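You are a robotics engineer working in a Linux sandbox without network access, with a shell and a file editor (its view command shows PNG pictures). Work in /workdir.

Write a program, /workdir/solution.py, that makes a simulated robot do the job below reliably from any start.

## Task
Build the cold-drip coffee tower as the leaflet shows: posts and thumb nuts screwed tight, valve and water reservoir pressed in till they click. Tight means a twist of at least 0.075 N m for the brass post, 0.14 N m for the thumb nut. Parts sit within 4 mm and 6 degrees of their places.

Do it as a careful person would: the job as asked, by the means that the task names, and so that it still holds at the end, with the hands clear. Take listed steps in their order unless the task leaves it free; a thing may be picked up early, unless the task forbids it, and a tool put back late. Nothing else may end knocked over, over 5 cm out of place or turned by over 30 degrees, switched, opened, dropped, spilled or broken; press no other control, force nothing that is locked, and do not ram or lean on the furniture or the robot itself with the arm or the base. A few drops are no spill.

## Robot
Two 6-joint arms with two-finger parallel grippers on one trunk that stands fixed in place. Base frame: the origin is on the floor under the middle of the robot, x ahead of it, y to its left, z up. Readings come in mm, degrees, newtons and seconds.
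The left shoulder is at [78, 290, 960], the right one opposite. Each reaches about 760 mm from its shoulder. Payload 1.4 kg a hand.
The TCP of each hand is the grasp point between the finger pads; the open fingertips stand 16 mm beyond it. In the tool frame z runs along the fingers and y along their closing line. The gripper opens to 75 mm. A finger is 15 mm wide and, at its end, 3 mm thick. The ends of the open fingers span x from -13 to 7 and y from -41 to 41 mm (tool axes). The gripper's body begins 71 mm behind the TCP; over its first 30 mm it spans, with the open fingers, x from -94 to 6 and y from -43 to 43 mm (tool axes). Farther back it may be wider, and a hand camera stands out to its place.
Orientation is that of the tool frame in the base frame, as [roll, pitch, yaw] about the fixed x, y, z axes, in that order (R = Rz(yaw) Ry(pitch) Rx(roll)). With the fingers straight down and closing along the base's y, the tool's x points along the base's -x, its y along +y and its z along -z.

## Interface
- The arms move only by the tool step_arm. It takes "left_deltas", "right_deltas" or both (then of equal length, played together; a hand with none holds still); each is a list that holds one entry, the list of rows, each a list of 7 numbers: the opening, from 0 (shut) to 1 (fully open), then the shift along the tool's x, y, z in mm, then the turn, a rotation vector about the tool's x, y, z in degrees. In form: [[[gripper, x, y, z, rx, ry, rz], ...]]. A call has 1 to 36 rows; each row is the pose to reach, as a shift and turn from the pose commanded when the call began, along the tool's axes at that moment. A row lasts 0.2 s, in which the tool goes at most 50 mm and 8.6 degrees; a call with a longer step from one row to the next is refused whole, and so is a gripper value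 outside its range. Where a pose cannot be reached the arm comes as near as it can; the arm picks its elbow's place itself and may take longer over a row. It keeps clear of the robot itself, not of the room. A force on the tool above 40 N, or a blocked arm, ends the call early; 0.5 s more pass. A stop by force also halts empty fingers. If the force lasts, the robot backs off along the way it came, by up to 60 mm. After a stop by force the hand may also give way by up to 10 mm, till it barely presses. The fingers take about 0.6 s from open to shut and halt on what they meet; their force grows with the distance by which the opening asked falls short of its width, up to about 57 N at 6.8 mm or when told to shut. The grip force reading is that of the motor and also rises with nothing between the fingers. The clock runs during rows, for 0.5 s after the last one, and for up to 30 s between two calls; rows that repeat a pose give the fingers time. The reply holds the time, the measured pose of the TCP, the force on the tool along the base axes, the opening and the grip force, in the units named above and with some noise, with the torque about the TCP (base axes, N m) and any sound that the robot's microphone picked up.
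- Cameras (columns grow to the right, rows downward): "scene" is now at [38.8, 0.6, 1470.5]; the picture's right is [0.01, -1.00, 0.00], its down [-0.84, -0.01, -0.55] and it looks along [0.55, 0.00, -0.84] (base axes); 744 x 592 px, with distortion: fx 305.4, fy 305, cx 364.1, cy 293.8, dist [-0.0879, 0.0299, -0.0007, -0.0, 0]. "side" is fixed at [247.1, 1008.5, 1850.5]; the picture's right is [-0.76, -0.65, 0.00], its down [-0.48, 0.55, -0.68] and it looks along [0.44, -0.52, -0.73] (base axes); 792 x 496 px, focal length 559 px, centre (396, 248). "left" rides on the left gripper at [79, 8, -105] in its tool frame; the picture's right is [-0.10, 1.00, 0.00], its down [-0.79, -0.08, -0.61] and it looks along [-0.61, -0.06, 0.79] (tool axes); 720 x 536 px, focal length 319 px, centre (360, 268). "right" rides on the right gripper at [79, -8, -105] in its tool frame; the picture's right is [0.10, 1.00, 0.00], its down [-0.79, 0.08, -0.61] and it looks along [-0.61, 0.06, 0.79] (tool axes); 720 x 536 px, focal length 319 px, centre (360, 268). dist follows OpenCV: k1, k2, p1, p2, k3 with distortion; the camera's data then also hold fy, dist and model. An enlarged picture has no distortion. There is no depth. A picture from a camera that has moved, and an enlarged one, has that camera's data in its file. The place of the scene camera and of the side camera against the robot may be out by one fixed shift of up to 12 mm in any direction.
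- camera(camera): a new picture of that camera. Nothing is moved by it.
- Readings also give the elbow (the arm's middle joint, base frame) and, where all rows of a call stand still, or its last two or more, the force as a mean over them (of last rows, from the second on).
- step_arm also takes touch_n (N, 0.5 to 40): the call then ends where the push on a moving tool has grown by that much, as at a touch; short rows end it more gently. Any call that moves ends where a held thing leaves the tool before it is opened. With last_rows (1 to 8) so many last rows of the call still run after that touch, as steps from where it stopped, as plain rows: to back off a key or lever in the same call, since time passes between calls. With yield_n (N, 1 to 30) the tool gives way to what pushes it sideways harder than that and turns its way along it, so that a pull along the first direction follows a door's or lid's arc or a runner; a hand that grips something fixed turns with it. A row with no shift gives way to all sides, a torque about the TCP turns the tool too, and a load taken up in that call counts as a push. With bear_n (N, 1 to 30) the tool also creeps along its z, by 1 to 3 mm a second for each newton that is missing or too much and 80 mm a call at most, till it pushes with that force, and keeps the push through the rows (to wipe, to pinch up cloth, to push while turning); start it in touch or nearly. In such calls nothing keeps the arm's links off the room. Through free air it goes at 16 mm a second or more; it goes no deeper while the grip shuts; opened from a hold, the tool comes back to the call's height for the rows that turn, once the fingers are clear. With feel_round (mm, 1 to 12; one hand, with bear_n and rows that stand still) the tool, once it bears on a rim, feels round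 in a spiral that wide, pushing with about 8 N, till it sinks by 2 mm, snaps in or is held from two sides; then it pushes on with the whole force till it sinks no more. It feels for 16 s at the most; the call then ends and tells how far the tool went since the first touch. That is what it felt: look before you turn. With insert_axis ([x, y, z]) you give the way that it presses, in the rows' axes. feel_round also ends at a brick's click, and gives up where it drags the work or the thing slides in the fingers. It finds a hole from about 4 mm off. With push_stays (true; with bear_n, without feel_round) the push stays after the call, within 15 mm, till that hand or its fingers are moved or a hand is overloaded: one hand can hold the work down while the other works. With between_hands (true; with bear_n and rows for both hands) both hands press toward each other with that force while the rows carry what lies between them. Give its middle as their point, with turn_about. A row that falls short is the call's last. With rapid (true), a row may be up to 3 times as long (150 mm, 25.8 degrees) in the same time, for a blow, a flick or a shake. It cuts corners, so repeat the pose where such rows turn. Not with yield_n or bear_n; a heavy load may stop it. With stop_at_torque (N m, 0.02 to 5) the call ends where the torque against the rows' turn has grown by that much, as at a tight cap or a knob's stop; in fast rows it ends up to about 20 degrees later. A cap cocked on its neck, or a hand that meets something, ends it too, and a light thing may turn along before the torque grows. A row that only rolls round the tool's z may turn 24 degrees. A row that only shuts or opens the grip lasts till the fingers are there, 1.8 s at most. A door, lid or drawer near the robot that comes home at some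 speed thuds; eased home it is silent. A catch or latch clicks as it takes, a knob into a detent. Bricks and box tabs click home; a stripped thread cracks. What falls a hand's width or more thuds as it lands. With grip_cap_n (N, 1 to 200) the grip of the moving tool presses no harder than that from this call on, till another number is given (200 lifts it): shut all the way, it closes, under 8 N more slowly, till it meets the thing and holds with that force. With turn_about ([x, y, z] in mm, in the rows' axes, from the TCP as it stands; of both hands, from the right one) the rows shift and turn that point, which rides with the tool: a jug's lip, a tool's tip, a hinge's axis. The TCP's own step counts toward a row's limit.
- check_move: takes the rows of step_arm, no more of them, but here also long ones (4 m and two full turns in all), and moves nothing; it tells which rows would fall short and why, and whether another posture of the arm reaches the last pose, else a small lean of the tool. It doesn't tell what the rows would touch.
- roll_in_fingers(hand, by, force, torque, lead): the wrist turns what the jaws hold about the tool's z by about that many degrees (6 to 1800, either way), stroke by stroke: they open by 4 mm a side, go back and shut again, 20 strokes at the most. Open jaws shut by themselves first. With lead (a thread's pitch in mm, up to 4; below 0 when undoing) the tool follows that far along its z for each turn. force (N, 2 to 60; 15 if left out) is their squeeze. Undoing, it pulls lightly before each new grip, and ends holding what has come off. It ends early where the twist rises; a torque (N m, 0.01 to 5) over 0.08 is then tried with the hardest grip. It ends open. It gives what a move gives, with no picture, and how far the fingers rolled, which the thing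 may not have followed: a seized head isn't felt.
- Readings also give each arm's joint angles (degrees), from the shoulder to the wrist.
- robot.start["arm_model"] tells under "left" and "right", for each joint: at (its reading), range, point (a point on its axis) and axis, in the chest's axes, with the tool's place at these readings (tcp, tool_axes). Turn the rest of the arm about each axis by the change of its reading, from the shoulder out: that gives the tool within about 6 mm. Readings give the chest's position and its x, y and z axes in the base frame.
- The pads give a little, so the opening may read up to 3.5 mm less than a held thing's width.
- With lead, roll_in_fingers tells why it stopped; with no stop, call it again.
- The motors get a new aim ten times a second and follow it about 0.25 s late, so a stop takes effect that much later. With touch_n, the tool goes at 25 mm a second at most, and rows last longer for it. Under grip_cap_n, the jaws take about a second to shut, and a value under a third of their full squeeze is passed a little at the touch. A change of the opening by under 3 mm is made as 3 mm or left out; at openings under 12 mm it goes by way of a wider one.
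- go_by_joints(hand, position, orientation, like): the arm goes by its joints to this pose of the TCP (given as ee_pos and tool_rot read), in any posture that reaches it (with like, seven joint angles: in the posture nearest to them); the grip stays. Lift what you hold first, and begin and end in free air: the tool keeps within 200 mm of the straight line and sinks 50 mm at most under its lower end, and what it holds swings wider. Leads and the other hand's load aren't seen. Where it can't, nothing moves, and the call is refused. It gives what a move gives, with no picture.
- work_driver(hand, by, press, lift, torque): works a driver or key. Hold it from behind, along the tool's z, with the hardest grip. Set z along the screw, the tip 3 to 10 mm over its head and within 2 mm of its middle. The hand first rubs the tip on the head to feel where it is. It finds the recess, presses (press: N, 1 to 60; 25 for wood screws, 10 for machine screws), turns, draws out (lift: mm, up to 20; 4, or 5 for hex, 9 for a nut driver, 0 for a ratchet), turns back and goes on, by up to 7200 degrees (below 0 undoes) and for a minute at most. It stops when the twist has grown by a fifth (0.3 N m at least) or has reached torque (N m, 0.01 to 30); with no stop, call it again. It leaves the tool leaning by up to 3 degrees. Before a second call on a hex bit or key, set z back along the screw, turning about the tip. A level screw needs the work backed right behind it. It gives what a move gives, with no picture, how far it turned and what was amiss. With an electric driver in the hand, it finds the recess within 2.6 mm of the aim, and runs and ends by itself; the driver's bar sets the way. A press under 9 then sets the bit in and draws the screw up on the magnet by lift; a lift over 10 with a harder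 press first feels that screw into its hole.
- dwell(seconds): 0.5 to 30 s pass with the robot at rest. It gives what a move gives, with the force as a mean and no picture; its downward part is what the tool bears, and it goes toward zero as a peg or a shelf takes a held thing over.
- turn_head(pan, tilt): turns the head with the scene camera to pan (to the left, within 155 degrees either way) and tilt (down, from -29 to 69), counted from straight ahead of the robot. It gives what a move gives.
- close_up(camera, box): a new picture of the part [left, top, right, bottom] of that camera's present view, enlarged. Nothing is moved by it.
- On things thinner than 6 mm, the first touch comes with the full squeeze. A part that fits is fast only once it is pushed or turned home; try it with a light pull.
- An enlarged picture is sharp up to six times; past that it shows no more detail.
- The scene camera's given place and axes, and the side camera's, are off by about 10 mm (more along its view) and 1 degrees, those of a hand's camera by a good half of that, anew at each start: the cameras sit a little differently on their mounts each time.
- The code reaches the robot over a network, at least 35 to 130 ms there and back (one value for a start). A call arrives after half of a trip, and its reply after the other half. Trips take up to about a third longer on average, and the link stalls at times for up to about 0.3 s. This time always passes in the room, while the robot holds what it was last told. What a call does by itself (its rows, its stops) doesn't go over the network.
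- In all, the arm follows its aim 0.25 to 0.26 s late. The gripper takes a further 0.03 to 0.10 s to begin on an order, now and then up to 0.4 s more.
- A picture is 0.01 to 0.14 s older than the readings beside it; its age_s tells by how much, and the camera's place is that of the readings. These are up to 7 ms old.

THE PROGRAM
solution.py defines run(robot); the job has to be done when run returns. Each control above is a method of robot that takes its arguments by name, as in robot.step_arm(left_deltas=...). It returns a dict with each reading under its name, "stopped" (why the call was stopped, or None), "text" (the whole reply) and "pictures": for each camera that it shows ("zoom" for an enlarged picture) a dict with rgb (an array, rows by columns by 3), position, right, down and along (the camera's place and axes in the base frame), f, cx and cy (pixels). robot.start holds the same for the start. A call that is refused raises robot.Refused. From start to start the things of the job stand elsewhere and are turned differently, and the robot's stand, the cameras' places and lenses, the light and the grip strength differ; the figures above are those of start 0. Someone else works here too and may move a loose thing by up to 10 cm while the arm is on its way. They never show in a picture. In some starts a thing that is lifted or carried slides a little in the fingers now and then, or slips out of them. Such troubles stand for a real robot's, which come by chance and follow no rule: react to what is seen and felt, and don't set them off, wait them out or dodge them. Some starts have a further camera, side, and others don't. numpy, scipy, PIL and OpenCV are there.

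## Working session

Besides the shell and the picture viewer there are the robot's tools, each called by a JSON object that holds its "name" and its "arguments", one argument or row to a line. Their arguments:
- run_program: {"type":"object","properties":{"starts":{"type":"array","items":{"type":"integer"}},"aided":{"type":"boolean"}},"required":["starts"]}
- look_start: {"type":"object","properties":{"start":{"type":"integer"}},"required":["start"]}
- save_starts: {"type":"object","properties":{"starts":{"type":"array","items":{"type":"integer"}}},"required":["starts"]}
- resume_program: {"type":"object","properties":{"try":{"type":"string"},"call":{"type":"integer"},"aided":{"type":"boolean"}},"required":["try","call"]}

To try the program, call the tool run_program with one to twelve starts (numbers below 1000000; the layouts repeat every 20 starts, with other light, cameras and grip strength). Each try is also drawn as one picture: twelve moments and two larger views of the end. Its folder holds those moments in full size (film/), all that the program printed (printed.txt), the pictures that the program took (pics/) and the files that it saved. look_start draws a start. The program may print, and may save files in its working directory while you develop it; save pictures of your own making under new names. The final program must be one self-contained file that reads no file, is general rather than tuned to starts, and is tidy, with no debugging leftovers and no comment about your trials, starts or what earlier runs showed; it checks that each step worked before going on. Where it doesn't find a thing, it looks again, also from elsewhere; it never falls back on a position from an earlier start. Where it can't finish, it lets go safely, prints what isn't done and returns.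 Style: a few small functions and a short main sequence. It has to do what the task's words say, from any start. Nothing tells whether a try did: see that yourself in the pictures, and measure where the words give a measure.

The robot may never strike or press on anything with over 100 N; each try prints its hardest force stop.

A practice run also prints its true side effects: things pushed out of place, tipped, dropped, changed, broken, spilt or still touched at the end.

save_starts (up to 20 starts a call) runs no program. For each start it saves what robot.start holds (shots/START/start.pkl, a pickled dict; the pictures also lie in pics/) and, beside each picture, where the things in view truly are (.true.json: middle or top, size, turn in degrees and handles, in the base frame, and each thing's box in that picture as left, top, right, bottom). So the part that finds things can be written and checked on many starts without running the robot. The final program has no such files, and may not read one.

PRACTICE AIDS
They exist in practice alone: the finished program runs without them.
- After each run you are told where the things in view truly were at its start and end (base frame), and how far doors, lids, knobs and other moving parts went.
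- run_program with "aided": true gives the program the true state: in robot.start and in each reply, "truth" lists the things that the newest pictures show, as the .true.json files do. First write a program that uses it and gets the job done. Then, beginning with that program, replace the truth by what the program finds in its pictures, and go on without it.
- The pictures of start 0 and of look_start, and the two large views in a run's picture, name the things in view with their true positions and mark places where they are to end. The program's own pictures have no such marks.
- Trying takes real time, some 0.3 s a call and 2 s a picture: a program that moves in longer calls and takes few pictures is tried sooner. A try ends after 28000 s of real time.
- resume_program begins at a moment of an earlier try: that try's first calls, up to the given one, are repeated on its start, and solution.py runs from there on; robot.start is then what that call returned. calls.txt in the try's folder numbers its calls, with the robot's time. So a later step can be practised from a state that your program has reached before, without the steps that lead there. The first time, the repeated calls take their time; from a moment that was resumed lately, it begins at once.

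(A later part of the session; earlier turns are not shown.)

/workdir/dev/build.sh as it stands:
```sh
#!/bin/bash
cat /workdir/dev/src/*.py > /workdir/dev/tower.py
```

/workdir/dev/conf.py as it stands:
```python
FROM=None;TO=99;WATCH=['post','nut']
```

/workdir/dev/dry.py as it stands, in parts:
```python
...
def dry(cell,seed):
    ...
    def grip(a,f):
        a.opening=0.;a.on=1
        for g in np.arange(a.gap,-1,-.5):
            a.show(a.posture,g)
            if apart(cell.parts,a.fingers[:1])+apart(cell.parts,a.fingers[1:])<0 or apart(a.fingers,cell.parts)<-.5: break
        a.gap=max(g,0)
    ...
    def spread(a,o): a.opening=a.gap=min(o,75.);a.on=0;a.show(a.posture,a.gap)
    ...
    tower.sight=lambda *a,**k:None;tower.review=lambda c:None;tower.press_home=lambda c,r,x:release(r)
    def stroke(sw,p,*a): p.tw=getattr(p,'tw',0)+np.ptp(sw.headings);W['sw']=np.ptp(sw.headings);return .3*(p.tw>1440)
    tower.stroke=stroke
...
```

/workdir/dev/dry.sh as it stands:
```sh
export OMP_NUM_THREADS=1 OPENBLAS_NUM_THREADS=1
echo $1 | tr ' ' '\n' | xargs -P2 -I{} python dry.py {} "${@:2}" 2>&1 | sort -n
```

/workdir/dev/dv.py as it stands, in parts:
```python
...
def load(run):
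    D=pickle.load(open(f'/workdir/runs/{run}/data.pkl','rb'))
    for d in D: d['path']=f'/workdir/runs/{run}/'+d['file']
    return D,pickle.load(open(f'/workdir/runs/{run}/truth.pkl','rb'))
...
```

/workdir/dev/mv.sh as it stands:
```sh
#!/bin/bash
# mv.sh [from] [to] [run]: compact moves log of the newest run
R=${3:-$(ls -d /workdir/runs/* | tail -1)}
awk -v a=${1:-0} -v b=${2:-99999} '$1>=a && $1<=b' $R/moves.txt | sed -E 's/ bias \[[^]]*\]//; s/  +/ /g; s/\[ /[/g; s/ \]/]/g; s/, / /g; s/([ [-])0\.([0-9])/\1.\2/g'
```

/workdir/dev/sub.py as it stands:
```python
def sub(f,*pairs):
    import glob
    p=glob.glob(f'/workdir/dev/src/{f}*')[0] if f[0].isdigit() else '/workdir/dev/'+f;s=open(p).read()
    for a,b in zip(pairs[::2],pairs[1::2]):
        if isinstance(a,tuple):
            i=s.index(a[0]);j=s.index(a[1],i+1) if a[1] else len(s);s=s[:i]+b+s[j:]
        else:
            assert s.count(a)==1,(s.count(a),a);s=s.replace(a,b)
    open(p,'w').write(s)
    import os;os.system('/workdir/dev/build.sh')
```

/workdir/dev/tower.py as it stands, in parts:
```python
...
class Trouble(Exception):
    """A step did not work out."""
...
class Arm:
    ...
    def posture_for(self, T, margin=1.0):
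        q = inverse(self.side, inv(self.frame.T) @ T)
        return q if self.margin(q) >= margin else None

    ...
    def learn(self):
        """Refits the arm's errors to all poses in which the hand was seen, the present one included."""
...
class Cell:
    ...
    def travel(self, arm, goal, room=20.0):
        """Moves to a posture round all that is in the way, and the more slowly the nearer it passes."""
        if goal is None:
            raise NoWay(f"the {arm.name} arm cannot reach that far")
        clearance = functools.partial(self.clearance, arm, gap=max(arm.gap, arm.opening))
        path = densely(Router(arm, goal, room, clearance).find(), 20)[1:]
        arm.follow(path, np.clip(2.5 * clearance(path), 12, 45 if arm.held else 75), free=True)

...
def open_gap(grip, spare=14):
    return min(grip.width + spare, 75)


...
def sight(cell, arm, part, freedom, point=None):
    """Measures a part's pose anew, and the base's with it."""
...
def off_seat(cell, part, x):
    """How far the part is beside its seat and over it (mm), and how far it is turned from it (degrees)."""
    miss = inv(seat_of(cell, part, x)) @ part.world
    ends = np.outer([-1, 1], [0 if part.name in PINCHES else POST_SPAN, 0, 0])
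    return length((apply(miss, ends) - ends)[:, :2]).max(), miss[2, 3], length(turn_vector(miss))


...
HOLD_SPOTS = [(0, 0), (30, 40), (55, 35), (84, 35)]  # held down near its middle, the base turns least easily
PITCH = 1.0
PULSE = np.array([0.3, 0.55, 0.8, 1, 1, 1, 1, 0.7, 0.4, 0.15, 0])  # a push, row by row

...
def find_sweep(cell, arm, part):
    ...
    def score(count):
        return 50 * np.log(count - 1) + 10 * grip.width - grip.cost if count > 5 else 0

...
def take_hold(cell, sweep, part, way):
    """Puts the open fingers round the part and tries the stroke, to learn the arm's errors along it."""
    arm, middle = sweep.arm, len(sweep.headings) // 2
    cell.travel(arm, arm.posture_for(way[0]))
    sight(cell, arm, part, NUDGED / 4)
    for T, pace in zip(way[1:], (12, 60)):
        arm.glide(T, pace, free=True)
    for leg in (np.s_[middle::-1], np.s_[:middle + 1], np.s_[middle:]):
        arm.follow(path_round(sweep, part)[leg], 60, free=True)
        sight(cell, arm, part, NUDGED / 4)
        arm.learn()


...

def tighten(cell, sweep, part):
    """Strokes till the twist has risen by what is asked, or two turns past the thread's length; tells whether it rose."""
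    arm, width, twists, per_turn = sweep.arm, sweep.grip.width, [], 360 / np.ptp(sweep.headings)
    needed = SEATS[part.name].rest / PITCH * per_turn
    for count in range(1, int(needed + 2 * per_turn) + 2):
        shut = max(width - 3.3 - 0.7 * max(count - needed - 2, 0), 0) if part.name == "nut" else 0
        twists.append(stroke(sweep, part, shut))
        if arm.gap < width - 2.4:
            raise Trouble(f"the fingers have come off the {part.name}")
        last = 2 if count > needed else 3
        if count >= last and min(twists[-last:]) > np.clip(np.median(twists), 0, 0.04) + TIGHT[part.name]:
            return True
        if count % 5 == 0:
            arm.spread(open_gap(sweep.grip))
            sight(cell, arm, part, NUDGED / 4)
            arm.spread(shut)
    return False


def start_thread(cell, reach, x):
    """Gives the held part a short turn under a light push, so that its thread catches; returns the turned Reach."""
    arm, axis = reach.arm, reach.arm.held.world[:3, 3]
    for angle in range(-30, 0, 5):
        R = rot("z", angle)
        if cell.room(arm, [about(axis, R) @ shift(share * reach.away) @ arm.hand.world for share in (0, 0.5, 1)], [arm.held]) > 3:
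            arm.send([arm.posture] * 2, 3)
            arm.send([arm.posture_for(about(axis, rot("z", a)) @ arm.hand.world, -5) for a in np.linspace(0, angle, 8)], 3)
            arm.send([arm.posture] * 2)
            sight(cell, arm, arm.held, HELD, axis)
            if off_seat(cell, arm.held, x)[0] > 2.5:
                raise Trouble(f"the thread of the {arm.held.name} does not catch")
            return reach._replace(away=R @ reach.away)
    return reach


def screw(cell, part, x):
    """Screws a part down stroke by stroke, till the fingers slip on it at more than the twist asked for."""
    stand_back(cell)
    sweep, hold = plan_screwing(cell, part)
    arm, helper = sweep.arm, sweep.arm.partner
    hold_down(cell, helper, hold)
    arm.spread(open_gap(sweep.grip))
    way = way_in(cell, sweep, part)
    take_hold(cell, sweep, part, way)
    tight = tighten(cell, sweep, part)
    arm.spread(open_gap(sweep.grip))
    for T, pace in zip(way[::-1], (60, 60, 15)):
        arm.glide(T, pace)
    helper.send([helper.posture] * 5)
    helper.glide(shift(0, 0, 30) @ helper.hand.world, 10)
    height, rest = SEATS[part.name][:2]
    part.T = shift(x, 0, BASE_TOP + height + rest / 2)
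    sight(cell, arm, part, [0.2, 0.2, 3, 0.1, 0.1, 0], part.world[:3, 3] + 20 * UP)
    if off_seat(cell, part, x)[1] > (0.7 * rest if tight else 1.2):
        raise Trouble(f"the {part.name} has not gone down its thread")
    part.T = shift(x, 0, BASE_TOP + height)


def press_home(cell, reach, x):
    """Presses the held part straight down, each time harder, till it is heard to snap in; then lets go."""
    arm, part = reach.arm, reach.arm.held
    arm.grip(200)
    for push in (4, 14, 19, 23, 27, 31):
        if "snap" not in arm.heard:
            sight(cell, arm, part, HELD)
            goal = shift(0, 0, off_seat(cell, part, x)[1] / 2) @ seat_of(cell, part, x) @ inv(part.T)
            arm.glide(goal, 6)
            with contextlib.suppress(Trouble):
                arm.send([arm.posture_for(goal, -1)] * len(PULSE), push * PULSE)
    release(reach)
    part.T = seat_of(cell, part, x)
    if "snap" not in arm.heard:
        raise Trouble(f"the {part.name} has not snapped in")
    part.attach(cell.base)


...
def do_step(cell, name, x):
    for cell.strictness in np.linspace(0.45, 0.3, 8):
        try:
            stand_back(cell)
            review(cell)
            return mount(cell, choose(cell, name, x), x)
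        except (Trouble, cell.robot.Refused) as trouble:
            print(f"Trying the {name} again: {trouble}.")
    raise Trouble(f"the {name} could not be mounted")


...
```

{"name": "run_program", "arguments": {
  "starts": [44,45,50],
  "aided": true
}}

```text
start 44: the program ran to its end; ended at 2611 s after 1657 calls; force stops 0; side effects: none; picture: runs/030_start44/film.png
truly, at the start (base frame, mm): drip tower base middle [570.0, -165.0, 755.0], turned -103.0 degrees; wide-holed shelf middle [430.0, -150.0, 746.0], turned -108.0 degrees; narrow-holed shelf middle [293.0, -80.0, 746.0], turned 80.0 degrees; coffee flask middle [445.0, 20.0, 777.0], turned 83.0 degrees; amber brewing chamber middle [419.0, 141.0, 773.0], turned -158.0 degrees; steel filter middle [420.0, -287.0, 759.0], turned 75.0 degrees; drip spreader middle [675.0, 149.0, 749.0], turned 135.0 degrees; reservoir cover middle [581.0, 10.0, 754.0], turned 43.0 degrees; brass post middle [529.0, -449.0, 876.0], turned -104.0 degrees; thumb nut middle [459.0, -421.0, 776.0], turned -104.0 degrees; brass post middle [513.0, -512.0, 876.0], turned -104.0 degrees; thumb nut middle [443.0, -484.0, 776.0], turned -104.0 degrees; drip valve middle [479.0, -339.0, 766.0], turned -104.0 degrees; water reservoir middle [541.0, -359.0, 792.0], turned -104.0 degrees; menu stand middle [505.0, 441.0, 1006.0], turned -111.0 degrees; parts block middle [500.0, -421.0, 757.0], turned -104.0 degrees
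truly, at the end (base frame, mm): drip tower base middle [571.0, -165.0, 755.0], turned -104.0 degrees; wide-holed shelf middle [571.0, -164.0, 856.0], turned -104.0 degrees; narrow-holed shelf middle [571.0, -164.0, 971.0], turned 76.0 degrees; coffee flask middle [572.0, -164.0, 797.0], turned 46.0 degrees; amber brewing chamber middle [573.0, -164.0, 879.0], turned 171.0 degrees; steel filter middle [571.0, -164.0, 885.0], turned 83.0 degrees; drip spreader middle [572.0, -164.0, 915.0], turned 26.0 degrees; reservoir cover middle [571.0, -165.0, 1081.0], turned 23.0 degrees; brass post middle [589.0, -92.0, 872.0], turned -64.0 degrees; thumb nut middle [589.0, -92.0, 989.0], turned -71.0 degrees; brass post middle [553.0, -238.0, 872.0], turned -74.0 degrees; thumb nut middle [553.0, -238.0, 989.0], turned -89.0 degrees; drip valve middle [571.0, -164.0, 979.0], turned -85.0 degrees; water reservoir middle [571.0, -164.0, 1031.0], turned -85.0 degrees
truly, parts that move: till key seven slides from 0 (shut) to 4 (open) mm: -0 at the start, -0 to -0 on the way, -0 at the end
er 0.83; step0@50 w260 post [-75   0 872] | step1@170 w579 post [-75   0 872] post [ 75  -1 872] | step2@323 w916 flask [ -1   1 797] | step3@365 w982 wide shelf [  0   0 856] | step4@475 w1184 chamber [ -1   2 879] | step5@520 w1268 filter [  1   1 885] | step6@565 w1352 Trying the spreader again: no grip brought the spreader from where it lay to its place.
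spreader 0.9; Trying the spreader again: no grip brought the spreader from where it lay to its place.
Trying the spreader again: the right hand did not get its grip.
spreader 0.89; spreader [  0   2 915] | step7@665 w1531 [681] STOPPED stopped in row 6 (right hand): the held thing left the tool; the commanded pose is now the measured one
Trying the narrow shelf again: the right arm was stopped: stopped in row 6 (right hand): the held thing left the tool; the commanded pose is now the measured one.
narrow shelf 0.9; narrow shelf [  0  -1 971] | step8@744 w1696 Trying the nut again: the nut is not where it was expected.
Trying the nut again: the nut is not where it was expected.
Trying the nut again: the nut is not where it was expected.
Trying the nut again: the nut is not where it was expected.
Trying the nut again: the nut is not where it was expected.
Trying the nut again: the nut is not where it was expected.
Trying the nut again: the nut is not where it was expected.
nut [-75   0 989] | step9@1147 w3408 Trying the nut again: the nut is not where it was expected.
Trying the nut again: the nut is not where it was expected.
Trying the nut again: the nut is not where it was expected.
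Trying the nut again: the nut is not where it was expected.
Trying the nut again: the nut is not where it was expected.
nut [-75   0 989] nut [ 75   0 989] | step10@1466 w4561 [1519] heard snap
valve [ -1   0 979] | step11@1522 w4677 [1574] heard snap
reservoir [  -1    0 1031] | step12@1577 w4803 [1593] STOPPED stopped in row 6 (right hand): the held thing left the tool; the commanded pose is now the measured one
Trying the cover again: the right arm was stopped: stopped in row 6 (right hand): the held thing left the tool; the commanded pose is now the measured one.
cover 0.83; [1613] STOPPED stopped in row 6 (right hand): the held thing left the tool; the commanded pose is now the measured one
[1613] heard thud
Trying the cover again: the right arm was stopped: stopped in row 6 (right hand): the held thing left the tool; the commanded pose is now the measured one.
cover 0.82; cover [   0    0 1081] | The tower is built.

start 45: the program ran to its end; ended at 2476 s after 1567 calls; force stops 0; side effects: none; picture: runs/030_start45/film.png
truly, at the start (base frame, mm): drip tower base middle [589.0, 80.0, 755.0], turned -85.0 degrees; wide-holed shelf middle [472.0, 92.0, 746.0], turned -91.0 degrees; narrow-holed shelf middle [339.0, -43.0, 746.0], turned 80.0 degrees; coffee flask middle [483.0, 392.0, 777.0], turned 88.0 degrees; amber brewing chamber middle [393.0, 361.0, 773.0], turned 83.0 degrees; steel filter middle [445.0, -35.0, 759.0], turned -92.0 degrees; drip spreader middle [521.0, 273.0, 749.0], turned 178.0 degrees; reservoir cover middle [448.0, 234.0, 754.0], turned 179.0 degrees; brass post middle [584.0, -168.0, 876.0], turned -91.0 degrees; thumb nut middle [510.0, -156.0, 776.0], turned -91.0 degrees; brass post middle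 [583.0, -233.0, 876.0], turned -91.0 degrees; thumb nut middle [508.0, -221.0, 776.0], turned -91.0 degrees; drip valve middle [645.0, -85.0, 756.0], turned 55.0 degrees; water reservoir middle [346.0, 165.0, 769.0], turned 142.0 degrees; menu stand middle [386.0, 664.0, 1006.0], turned -99.0 degrees
truly, at the end (base frame, mm): drip tower base middle [588.0, 80.0, 755.0], turned -85.0 degrees; wide-holed shelf middle [588.0, 81.0, 856.0], turned -86.0 degrees; narrow-holed shelf middle [588.0, 81.0, 971.0], turned 95.0 degrees; coffee flask middle [589.0, 80.0, 797.0], turned -23.0 degrees; amber brewing chamber middle [587.0, 81.0, 879.0], turned 54.0 degrees; steel filter middle [586.0, 81.0, 885.0], turned -73.0 degrees; drip spreader middle [586.0, 81.0, 915.0], turned 159.0 degrees; reservoir cover middle [448.0, 234.0, 754.0], turned 179.0 degrees; brass post middle [582.0, 155.0, 872.0], turned -62.0 degrees; thumb nut middle [582.0, 155.0, 989.0], turned -86.0 degrees; brass post middle [594.0, 6.0, 872.0], turned -73.0 degrees; thumb nut middle [594.0, 6.0, 989.0], turned -20.0 degrees; drip valve middle [645.0, -85.0, 756.0], turned 55.0 degrees; water reservoir middle [346.0, 165.0, 769.0], turned 142.0 degrees; menu stand middle [386.0, 664.0, 1006.0], turned -99.0 degrees
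base 0.73; block 0.77; wide shelf 0.9; narrow shelf 0.86; post 0.8; post 0.78; flask 0.64; chamber 0.78; filter 0.71; spreader 0.85; nut 0.62; nut 0.59; valve 0.74; reservoir 0.55; cover 0.8; step0@48 w287 post [-75   1 872] | step1@274 w839 post [-75   1 872] post [ 74   0 872] | step2@460 w1237 flask [  0   1 797] | step3@511 w1327 wide shelf [ -1  -1 856] | step4@618 w1527 chamber [  0   1 879] | step5@662 w1612 filter [ -1  -1 885] | step6@706 w1683 spreader [  0   1 915] | step7@745 w1748 narrow shelf [ -1   0 971] | step8@809 w1868 Trying the nut again: the nut is not where it was expected.
Trying the nut again: the nut is not where it was expected.
[1036] STOPPED stopped in row 26 (left hand): the held thing left the tool; the commanded pose is now the measured one
Trying the nut again: the left arm was stopped: stopped in row 26 (left hand): the held thing left the tool; the commanded pose is now the measured one.
[1084] STOPPED stopped in row 26 (left hand): the held thing left the tool; the commanded pose is now the measured one
Trying the nut again: the left arm was stopped: stopped in row 26 (left hand): the held thing left the tool; the commanded pose is now the measured one.
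nut [-75   1 989] | step9@1209 w3718 Trying the nut again: the nut is not where it was expected.
Trying the nut again: the nut is not where it was expected.
Trying the nut again: the nut is not where it was expected.
Trying the nut again: the nut is not where it was expected.
Trying the nut again: the nut is not where it was expected.
Trying the nut again: the nut is not where it was expected.
Trying the nut again: the nut is not where it was expected.
Trying the nut again: the nut is not where it was expected.
Stopping, as the nut could not be mounted. Not done: nut, valve, reservoir, cover.

start 50: the program ran to its end; ended at 1732 s after 1151 calls; force stops 0; side effects: none; picture: runs/030_start50/film.png
truly, at the start (base frame, mm): drip tower base middle [640.0, -126.0, 755.0], turned -103.0 degrees; wide-holed shelf middle [502.0, -95.0, 746.0], turned -87.0 degrees; narrow-holed shelf middle [391.0, -98.0, 746.0], turned 80.0 degrees; coffee flask middle [698.0, 103.0, 777.0], turned -93.0 degrees; amber brewing chamber middle [576.0, 163.0, 773.0], turned 67.0 degrees; steel filter middle [431.0, -290.0, 759.0], turned -96.0 degrees; drip spreader middle [485.0, 62.0, 749.0], turned 157.0 degrees; reservoir cover middle [408.0, 124.0, 754.0], turned 0.0 degrees; brass post middle [573.0, -420.0, 876.0], turned -92.0 degrees; thumb nut middle [499.0, -407.0, 776.0], turned -92.0 degrees; brass post middle [571.0, -485.0, 876.0], turned -92.0 degrees; thumb nut middle [496.0, -472.0, 776.0], turned -92.0 degrees; drip valve middle [362.0, -293.0, 756.0], turned 31.0 degrees; water reservoir middle [513.0, -235.0, 769.0], turned -99.0 degrees; menu stand middle [507.0, 449.0, 1006.0], turned -108.0 degrees; parts block middle [539.0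, -398.0, 757.0], turned -92.0 degrees
truly, at the end (base frame, mm): drip tower base middle [638.0, -125.0, 755.0], turned -102.0 degrees; wide-holed shelf middle [639.0, -124.0, 856.0], turned -102.0 degrees; narrow-holed shelf middle [639.0, -124.0, 971.0], turned 78.0 degrees; coffee flask middle [640.0, -124.0, 797.0], turned -151.0 degrees; amber brewing chamber middle [640.0, -124.0, 879.0], turned 47.0 degrees; steel filter middle [638.0, -124.0, 885.0], turned -77.0 degrees; drip spreader middle [640.0, -123.0, 915.0], turned 137.0 degrees; reservoir cover middle [408.0, 124.0, 754.0], turned 0.0 degrees; brass post middle [654.0, -51.0, 872.0], turned -51.0 degrees; thumb nut middle [654.0, -51.0, 989.0], turned -99.0 degrees; brass post middle [623.0, -198.0, 872.0], turned -63.0 degrees; thumb nut middle [496.0, -472.0, 776.0], turned -92.0 degrees; drip valve middle [362.0, -293.0, 756.0], turned 31.0 degrees; water reservoir middle [513.0, -235.0, 769.0], turned -99.0 degrees
truly, parts that move: till key seven slides from 0 (shut) to 4 (open) mm: -0 at the start, -0 to -0 on the way, -0 at the end
base 0.75; block 0.85; wide shelf 0.91; narrow shelf 0.91; post 0.89; post 0.89; flask 0.7; chamber 0.79; filter 0.73; spreader 0.85; nut 0.65; nut 0.62; valve 0.78; reservoir 0.51; cover 0.86; step0@53 w288 reservoir 0.51; reservoir 0.5; post [-76  -1 872] | step1@259 w757 post [-76   0 872] post [ 75   1 872] | step2@412 w1091 Trying the flask again: no grip brought the flask from where it lay to its place.
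flask [ -1   2 798] 1| step3@487 w1221 wide shelf [  0   0 856] | step4@574 w1384 chamber [  0   2 879] | step5@620 w1467 filter [  1   0 885] | step6@666 w1542 spreader [ -2   2 915] | step7@706 w1612 narrow shelf [  0   1 971] | step8@768 w1725 Trying the nut again: the nut is not where it was expected.
Trying the nut again: the nut is not where it was expected.
Trying the nut again: the nut is not where it was expected.
Trying the nut again: the nut is not where it was expected.
Trying the nut again: the nut is not where it was expected.
Trying the nut again: the nut is not where it was expected.
Trying the nut again: the nut is not where it was expected.
Trying the nut again: the nut is not where it was expected.
Stopping, as the nut could not be mounted. Not done: nut, nut, valve, reservoir, cover.
```

```bash
cd /workdir/dev; pkill -f dry.py; pkill xargs; for s in 44 45 50; do grep "## twist\|STEP [0189] \|TROUBLE" ../runs/030_start$s/moves.txt | python3 -c "
import sys
for l in sys.stdin:
    w=l.split()
    if w[2]=='STEP': print('\n$s',w[0],w[4],end=' ');new=1
    elif w[2]=='TROUBLE': print('T',end=' ')
    else:
        if new: print(w[4],w[5],':',end=' ');new=0
        try:
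            b=float(w[w.index('base')+3]);p=float(w[w.index('post')+2]);n=float(w[w.index('nut')+2]) if 'nut' in w else None
        except ValueError: print(w[3],end=' ');continue
        W=lambda a:int((a+180)%360-180)
        t=round(100*float(w[3]))
        print(f'{t}' + (f'({W(p-b)}'+(f',{W(n-p)})' if n is not None else ')') if t>6 else ''),end=' ')
"; done; echo; ./mv.sh 850 960 ../runs/030_start50 | grep LOOK | cut -c1-250 | head -20
```

```text
44 50 post 108 11 : 1 6 2 3 4 3 8(42) 3 1 -1 3 1 2 11(40) 16(40) 
44 170 post 102 11 : 1 6 3 0 0 3 3 2 -2 0 4 5 1 5 13(30) 11(30) T T T T 
44 744 nut 96 21.8 : 4 -2 1 4 3 3 -1 4 2 1 6 5 5 3 3 6 6 5 3 7(40,-63) T T T T T T T 4 2 4 24(39,1) 18(39,-3) 17(39,-4) 20(39,-4) 25(39,-4) 17(39,-5) 15(39,-5) 21(39,-5) 26(39,-6) 18(39,-6) 18(39,-6) 25(39,-6) 19(39,-7) 19(39,-7) 
44 1147 nut 114 21.8 : 3 3 1 5 6 6 4 4 3 4 T T T T T 1 1 4 1 4 6 5 6 6 18(30,-8) 31(30,-13) 32(30,-13) 37(30,-15) T T 
45 48 post 30 15.8 : 4 2 5 6 6 -1 5 4 0 7(70) 1 5 0 3 0 0 6 3 6 -1 3 4 -1 1 7(-11) 5 6 1 1 0 6 3 -1 4 1 0 0 4 5 2 3 3 4 4 1 2 0 13(32) 12(24) 
45 274 post 96 11 : -2 2 3 0 3 2 0 3 3 4 4 1 3 -2 1 20(12) 19(12) 
45 809 nut 102 21.8 : 3 2 4 2 5 2 5 5 8(23,-166) 4 5 3 0 4 4 7(23,-154) 6 4 10(23,-98) 5 T T 4 5 21(23,-7) 27(23,-9) 12(23,-10) T 15(23,-10) 24(23,-10) 19(23,-10) T 16(23,-11) 19(23,-11) 25(23,-11) 16(23,-11) 16(23,-11) 10(23,-12) 23(23,-12) 18(23,-12) 13(23,-12) 16(23,-12) 16(23,-12) 16(23,-12) 10(23,-13) 14(23,-13) 14(23,-13) 9(23,-13) 13(23,-13) 15(23,-13) 19(23,-13) 18(23,-13) 17(23,-13) 15(23,-14) 14(23,-14) 13(23,-14) 52(23,-24) 22(23,-24) 
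45 1209 nut 108 21.8 : 4 4 2 0 1 2 5 7(12,-102) 6 4 1 4 2 6 5 4 3 2 2 4 T T T T T T T T T 
50 53 post 42 15.8 : 2 5 3 1 -1 5 7(133) 6 3 0 4 2 -2 2 5 3 5 4 5 2 0 1 0 3 7(102) 4 2 -1 1 3 4 5 3 3 36(51) 25(51) 
50 259 post 108 11 : 1 1 2 3 0 4 -1 3 8(170) 1 -1 2 6 17(39) 14(39) T 
50 768 nut 84 21.8 : 1 5 -1 5 5 2 0 1 5 6 2 7(51,69) 4 4 3 T T T T 2 0 1 1 3 T T 4 3 5 4 0 T 2 5 12(51,-41) 9(51,-47) 16(51,-48) T T 
854 LOOK .81 ['left' 'scene'] left [-.39 -.16 -.16] .28 | base 31,0.90 [.08 .04 -0.] [0. 0. -.12] | nut 99,0.68 [.06 .06 -0.] [-0. -0. 0.]
868 LOOK .80 ['left' 'scene'] left [.08 -.21 .16] .09 | base 29,0.91 [.07 .02 -0.] [-.01 0. -.02] | nut 98,0.52 [.05 .03 -0.] [0. -0. 0.]
882 LOOK .79 ['left' 'scene'] left [.11 -.07 -.09] .06 | base 29,0.91 [.05 -.01 -0.] [.01 -0. .01] | nut 98,0.38 [.03 .01 -0.] [-0. -0. 0.]
884 LOOK .79 ['left' 'scene'] left [-.04 .04 -0.] .09 | base 29,0.91 [.06 .01 -.01] [.01 .01 .01] | nut 94,0.43 [.21 .41 -0.] [0. -0. 0.]
895 LOOK .74 ['scene'] | base 453,0.78 [.14 .04 0.] [-.01 -.02 .17] | block 365,0.91 [-.05 -.21 -0.] [0. 0. -.01] | nut 75,0.61 [-.09 -.14 0.] [-0. -0. -0.] | valve 186,0.78 [-.03 -.17 0.] [0. -0. -.03] | cover 240,0.84 [.07 -.15 -0.] [-0. 0. 0.] | r
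900 LOOK .76 ['right' 'scene'] right [.06 .05 .07] .06 | base 711,0.73 [-.1 -.27 -0.] [0. -.01 .02]
908 LOOK .76 ['left' 'scene'] left [.42 .32 1.4] .20 | base 31,0.90 [.04 -.01 -0.] [-0. 0. -.14] | nut 203,0.36 [.08 .03 -0.] [0. -0. 0.]
910 LOOK .76 ['left' 'scene'] left [.01 .01 .04] .10 | base 31,0.90 [.09 -.02 -.01] [-0. .01 -.12] | nut 203,0.37 [.18 .22 -0.] [0. -0. -0.]
921 LOOK .74 ['scene'] | base 453,0.79 [.1 .06 0.] [-.01 -.01 -.01] | block 365,0.91 [-.04 -.18 -0.] [0. 0. -0.] | nut 75,0.62 [-.04 -.19 0.] [-0. 0. -0.] | valve 186,0.79 [-.05 -.16 0.] [-0. 0. -.03] | cover 240,0.85 [-.02 -.2 -0.] [-0. 0. 0.] | res
926 LOOK .76 ['right' 'scene'] right [-.04 -.4 -.21] .10 | base 746,0.72 [-.08 -.26 -0.] [0. -.01 .02]
934 LOOK .76 ['left' 'scene'] left [-.29 -.17 -.76] .21 | base 31,0.89 [.07 .02 -0.] [0. 0. -.12] | nut 203,0.37 [.08 .04 -0.] [0. -0. 0.]
936 LOOK .76 ['left' 'scene'] left [.07 .02 .05] .08 | base 31,0.90 [.09 -.01 -.01] [-0. .01 -.12] | nut 203,0.37 [.16 .24 -0.] [0. 0. -0.]
947 LOOK .74 ['scene'] | base 453,0.78 [.09 .08 0.] [-.01 0. -.02] | block 365,0.91 [-.01 -.21 -0.] [-0. 0. -.01] | nut 75,0.61 [-.05 -.19 0.] [-0. -0. -0.] | valve 186,0.78 [-.02 -.18 0.] [0. -0. -.01] | cover 240,0.84 [0. -.17 -0.] [-0. 0. 0.] | re
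952 LOOK .76 ['right' 'scene'] right [.14 -.47 .29] .14 | base 743,0.73 [-.09 -.28 -0.] [0. -0. .01]
960 LOOK .76 ['left' 'scene'] left [.01 .22 .14] .07 | base 31,0.89 [.07 .01 -0.] [0. .01 -.12] | nut 202,0.37 [.07 .03 -0.] [0. -0. 0.]
```

```bash
cd /workdir/dev; f() { ./mv.sh $1 $2 ../runs/030_start$3 | sed -E 's/lag \[[^]]*\] [-+0]*//; s/\| base [^|]*//; s/\| block.*//' | cut -c1-200; }; f 596 628 44 | grep -v "^[0-9]* [0-9.]* [lr] .*F \[.*XX"; echo; f 672 682 44; echo; f 1584 1615 44
```

```text
596 919.3 l 6 p [647.8 122.1 758.8]  gap 67.7 .0 F [-2.8 1.4 1.3] [-.02 -.01 .04]
597 920.7 l 4 p [650.7 121.4 759.]  gap 67.7 .1 F [-3.3 .4 1.5] [-.03 -.01 .01]
598 922.1 l 4 p [651.2 121.4 761.7]  gap 67.7 .1 F [.9 .3 -1.4] [-.02 -.05 .02]
599 923.5 l 1 p [651.2 121.3 761.7]  gap 52.4 32.1 F [-.83 .29 -.15] [.03 -.03 .04]
600 925.3 l 6 p [652.4 120.9 779.8]  gap 52.4 31.6 F [.5 .1 -1.5] [-.02 -.05 .01]
601 927.1 l 6 p [652.2 120.9 797.5]  gap 52.4 31.7 F [-.1 -.3 -1.5] [.02 -.03 .02]
603 LOOK .81 ['left' 'scene'] left [-1.09 -.33 .89] .02 | spreader 296,0.78 [-.65 -1.44 -.36] [.09 .04 -.09]
604 931.3 l 14 p [445.9 1.9 794.8]  gap 52.4 31.7 F [.8 -.2 -.8] [-.01 .01 .03]
606 LOOK .72 ['left' 'scene'] left [-.26 -.96 -.85] .14 | spreader 253,0.72 [-.12 -.26 .43] [.01 .35 -0.]
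607 934.8 l 10 p [447.9 -1.5 761.6]  gap 52.4 31.4 F [-.5 -.9 1.5] [-.02 .03 -.03]
608 935.8 l 1 p [448.3 -1.2 761.5]  gap 61.2 .1 F [-.56 .38 1.08] [.01 .0 .02]
609 938.2 l 9 p [430.7 13.6 805.]  gap 61.2 .1 F [1.3 -1.3 -.4] [-.01 -.02 .03]
609 ## TROUBLE no grip brought the spreader from where it lay to its place ['run' 'do_step' 'do_step' 'mount' 'set_in' 'fetch']
610 941.5 l 10 p [505.9 215.2 1105.1]  gap 61.2 .1 F [-.4 .6 -.9] [-.01 -.02 .04]
611 944.2 l 10 p [224.3 549.6 1292.3]  gap 61.2 .0 F [.7 .7 -1.3] [-.05 .0 .0]
617 LOOK .81 ['scene'] 
617 ## PLAN spreader .0s [('right' 2 54 20 45)]
618 949.4 r 11 p [542.9 -282.2 1055.3]  gap 75.1 .1 F [1.2 .0 1.3] [.01 .04 .05]
619 952.0 r 10 p [429.8 -26.3 805.9]  gap 75.1 .0 F [-2.3 -1.0 -.1] [.01 -.01 .01]
621 LOOK .79 ['right' 'scene'] right [-.71 .88 -.21] .16 | spreader 297,0.79 [-.03 -.45 -.02] [.01 .03 0.]
622 954.3 r 5 p [438.9 -18.7 782.4]  gap 68.0 .1 F [-1.0 -.5 1.1] [-.03 .01 -.02]
623 956.1 r 6 p [448.1 -9.3 761.]  gap 68.0 .0 F [-.6 -1.0 -.3] [-.05 .02 .02]
624 959.3 r 1 p [448.5 -6.8 760.9]  gap .3 .0 F [-.86 -.82 .52] [.01 .01 -.02]
625 960.5 r 1 p [448.5 -6.8 761.]  gap 67.7 .0 F [-1.03 -.9 .7] [.0 -.02 .0]
625 ## TROUBLE the right hand did not get its grip ['do_step' 'mount' 'set_in' 'fetch' 'pick' 'grasp']
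626 963.5 r 10 p [505.7 -277.9 1041.]  gap 67.7 .0 F [-.3 -.7 -.5] [.0 -.01 .03]
627 966.1 r 10 p [213. -547.1 1290.2]  gap 67.7 .1 F [1.4 .0 -.9] [-.03 .02 -.01]

674 LOOK .81 ['scene'] 
674 ## PLAN narrow shelf 1.6s [('right' 3 30 19 90) ('left' 4 12 6 0)]
675 1026.3 r 14 p [296.4 -134.9 808.8]  gap 61.5 .0 F [-.1 -.2 .1] [.0 .02 -.02]
677 LOOK .83 ['right' 'scene'] right [-1.59 .02 -1.51] .20 | narrow shelf 366,0.90 [.17 -0. 0.] [0. .01 .05]
678 1028.4 r 5 p [295.8 -136.8 783.3]  gap 43.5 .1 F [.2 .6 1.0] [.03 .02 .0]
679 1030.2 r 6 p [296. -136.6 758.3]  gap 43.5 .0 F [.6 -.4 .6] [-.02 .02 .01]
680 1031.6 r 1 p [295. -137.5 757.4]  gap 29.2 25.6 F [-.01 -.12 .46] [.0 .03 .0]

1585 LOOK .75 ['scene'] 
1585 ## PLAN cover .1s [('right' 4 16 31 38)]
1586 2507.9 r 10 p [496.8 -194.2 1134.2]  gap 46.2 .1 F [-.6 -.2 -1.2] [-.01 .05 .02]
1587 2510.9 r 12 p [563.6 -12.4 810.4]  gap 46.2 .1 F [1.1 1.0 2.4] [-.01 -.03 -.04]
1589 LOOK .79 ['right' 'scene'] right [-1.42 -.27 .68] .24 | cover 316,0.75 [.05 .09 .01] [0. 0. -0.]
1590 2513.2 r 5 p [578.4 -4.9 792.6]  gap 30.3 .1 F [-1.9 -.8 1.2] [-.02 .0 -.04]
1591 2515.0 r 6 p [590.2 1. 771.2]  gap 30.3 .1 F [-1.1 -.2 .9] [.02 .0 -.01]
1592 2516.4 r 1 p [590.6 1.2 771.3]  gap 14.6 26.2 F [-1.54 -.86 .38] [.0 -.03 .02]
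1595 ## TROUBLE the right arm was stopped: stopped in row 6 (right hand): the held thing left the tool; the commanded pose is now the measured one ['comes_up' 'glide' 'follow' 'send' 'step' 'step']
1596 2524.5 r 10 p [532.4 -176.7 1121.5]  gap .0 34.8 F [-.9 -.3 -.8] [-.01 -.02 -.01]
1597 2527.5 r 12 p [212.5 -549.5 1293.5]  gap .0 34.3 F [.9 -.3 -1.3] [.03 -.01 -.06]
1603 LOOK .75 ['scene'] 
1603 ## PLAN cover .0s [('right' 4 16 31 38)]
1604 2534.6 r 11 p [506.8 -215.7 1090.]  gap 45.9 .1 F [.5 .0 .6] [-.02 .01 -.01]
1605 2537.2 r 10 p [565.3 -18.8 813.]  gap 45.9 .0 F [-1.2 -1.1 .3] [-.02 .02 .03]
1607 LOOK .78 ['right' 'scene'] right [-.4 .67 -.24] .09 | cover 351,0.75 [.15 .06 -0.] [.01 -0. -0.]
1608 2539.5 r 5 p [578.4 -11.4 792.1]  gap 29.9 .0 F [-1.8 -1.8 -.6] [.05 .0 .03]
1609 2541.3 r 6 p [590.2 -4.4 771.1]  gap 29.9 .1 F [-1.8 -1.7 .6] [-.02 .01 .03]
1610 2543.2 r 1 p [592.2 -3.7 772.8]  gap 14.6 27.8 F [-1.19 -.78 .81] [.03 .04 .0]
1611 2545.1 r 6 p [592.5 -3.8 788.9]  gap 14.6 28.2 F [.2 -.3 -1.3] [.02 -.03 .02]
1612 2546.8 r 6 p [591.4 -4.2 805.]  gap 14.6 28.2 F [.1 -.1 -1.3] [.01 .01 .02]
1615 ## TROUBLE the right arm was stopped: stopped in row 6 (right hand): the held thing left the tool; the commanded pose is now the measured one ['set_in' 'travel' 'follow' 'send' 'step' 'step']
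```

```bash
cd /workdir/dev
cat > e3.py <<'E'
from sub import sub
sub('80',('def tighten','def start_thread'),'''def tighten(cell, sweep, part):
    """Strokes till the twist has risen by what is asked, or two turns past the thread's length; tells whether it rose."""
    arm, width, asked, twists = sweep.arm, sweep.grip.width, TIGHT[part.name], [0.0]
    while len(twists) < (SEATS[part.name].rest / PITCH + 2) * 360 / np.ptp(sweep.headings) + 2:
        shut = max(width - 4.3 - sum(twist > 0.1 for twist in twists), 0) if part.name == "nut" else 0
        twists.append(stroke(sweep, part, shut))
        if arm.gap < width - 2.4:
            raise Trouble(f"the fingers have come off the {part.name}")
        if max(min(twists[-2:]), twists[-1] - 0.1) > np.clip(np.median(twists), 0.02, 0.04) + asked:
            return True
        if len(twists) % 7 == 0:
            arm.spread(open_gap(sweep.grip))
            with contextlib.suppress(Trouble):
                sight(cell, arm, part, SINKING)
            arm.spread(shut)
    return False


''',
'''    cell.travel(arm, arm.posture_for(way[0]))
    sight(cell, arm, part, NUDGED / 4)''','''    cell.travel(arm, arm.posture_for(way[0]))
    sight(cell, arm, part, SINKING)''',
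'''        sight(cell, arm, part, NUDGED / 4)
        arm.learn()''','''        with contextlib.suppress(Trouble):
            sight(cell, arm, part, SINKING / 4)
            arm.learn()''',
'''    sight(cell, arm, part, [0.2, 0.2, 3, 0.1, 0.1, 0], part''','''    sight(cell, arm, part, SINKING, part''',
'''PITCH = 1.0
''','''PITCH, SINKING = 1.0, np.array([0.2, 0.2, 3, 0.1, 0.1, 0])  # the threads' pitch; how a part on one may have moved
''',
'10 * grip.width','4 * grip.width')
sub('90','np.linspace(0.45, 0.3, 8)','np.linspace(0.45, 0.25, 12)')
sub('dry.py','W[\'sw\']=np.ptp(sw.headings);return','W[\'sw\']=np.ptp(sw.headings);sw.arm.gap=sw.grip.width;return')
E
python3 e3.py; grep -n "nut aside\|STEP [89]\|STEP 10" ../runs/030_start44/moves.txt | tail -12;  grep -A1 "^1146 LOOK\|^146[0-9] LOOK" ../runs/030_start44/moves.txt | sed -E 's/.*\| base/base/' | cut -c1-200; grep -B1 "STEP [12] " ../runs/0{28,30}_*/moves.txt | grep aside | cut -c9-; python3 - <<'E'
import pickle
for k in (6,7):
    S=pickle.load(open(f'/workdir/runs/030_start44/step{k}.pkl','rb'))
E
grep "^63[0-9] [0-9]" ../runs/030_start44/moves.txt | cut -c1-50
```

```text
588:774 ## nut aside 1.1 height 11.5 turned 0.2
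591:778 ## nut aside 0.4 height 5.6 turned 0.2
596:784 ## nut aside 0.3 height 5.6 turned 0.7
600:789 ## nut aside 0.5 height 5.3 turned 0.3
860:1146 ## nut aside 0.1 height -0.9 turned 0.0
861:1147 ## STEP 9 nut
883:1177 ## nut aside 0.9 height 10.2 turned 0.4
886:1181 ## nut aside 0.7 height 5.5 turned 0.7
891:1187 ## nut aside 0.7 height 5.3 turned 1.0
895:1192 ## nut aside 1.1 height 4.9 turned 1.2
1107:1465 ## nut aside 0.2 height -1.8 turned 0.0
1108:1466 ## STEP 10 valve
base 25,0.98 [-0.    0.11 -0.  ] [ 0.   -0.02  0.  ] | nut 159,0.70 [-0.07 -0.05 -3.85] [ 0. -0.  0.]
1146 ## nut aside 0.1 height -0.9 turned 0.0
--
base 29,0.92 [ 0.07  0.11 -0.  ] [ 0.02 -0.01  0.06] | nut 125,0.66 [ 0.22 -0.01 -4.77] [-0. -0.  0.]
1465 ## nut aside 0.2 height -1.8 turned 0.0
028_start41/moves.txt-145 ## post aside 0.1 height 0.2 turned 0.1
028_start41/moves.txt-240 ## post aside 0.4 height -0.2 turned 0.1
028_start53/moves.txt-152 ## post aside 0.0 height 0.7 turned 0.0
028_start53/moves.txt-302 ## post aside 0.1 height 2.1 turned 0.0
028_start54/moves.txt-193 ## post aside 0.2 height 0.4 turned 0.0
028_start54/moves.txt-293 ## post aside 0.1 height 0.4 turned 0.0
030_start44/moves.txt-169 ## post aside 0.1 height 0.3 turned 0.0
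030_start44/moves.txt-322 ## post aside 0.1 height 0.5 turned 0.1
030_start45/moves.txt-273 ## post aside 0.2 height 0.1 turned 0.0
030_start45/moves.txt-459 ## post aside 0.0 height 0.1 turned 0.1
030_start50/moves.txt-258 ## post aside 0.1 height 0.2 turned 0.0
030_start50/moves.txt-411 ## post aside 0.1 height 0.4 turned 0.1
634 971.5 r 9 p [ 511.  -373.3 1060.9] lag [ 0.27 
635 974.1 r 10 p [360.  -36.8 803.1] lag [ 0.25  0
638 976.6 r 6 p [372.3 -32.3 781. ] lag [-0.02  0.
639 978.6 r 7 p [380.9 -22.2 760.3] lag [ 0.36  0.
```

```bash
cd /workdir/dev; cat > e4.py <<'E'
from sub import sub
sub('80','''    if off_seat(cell, part, x)[1] > (0.7 * rest if tight else 1.2):
        raise Trouble(f"the {part.name} has not gone down its thread")
''','''    if off_seat(cell, part, x)[1] > (0.6 * rest if felt else 1):
        raise Trouble(f"the {part.name} has not gone down its thread")
    if not felt and part.name == "nut":
        raise Trouble("the nut is not tight yet")
''','    tight = tighten(','    felt = tighten(')
E
python3 e4.py; echo "FROM=None;TO=99;WATCH=[]" > conf.py; timeout 300 ./dry.sh "24" post; (nohup ./dry.sh "$(seq 20 39 | tr '\n' ' ' | sed 's/ $//')" > dry_all.txt 2>&1 &)
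```

```text
24 37s poR90 poR132
```

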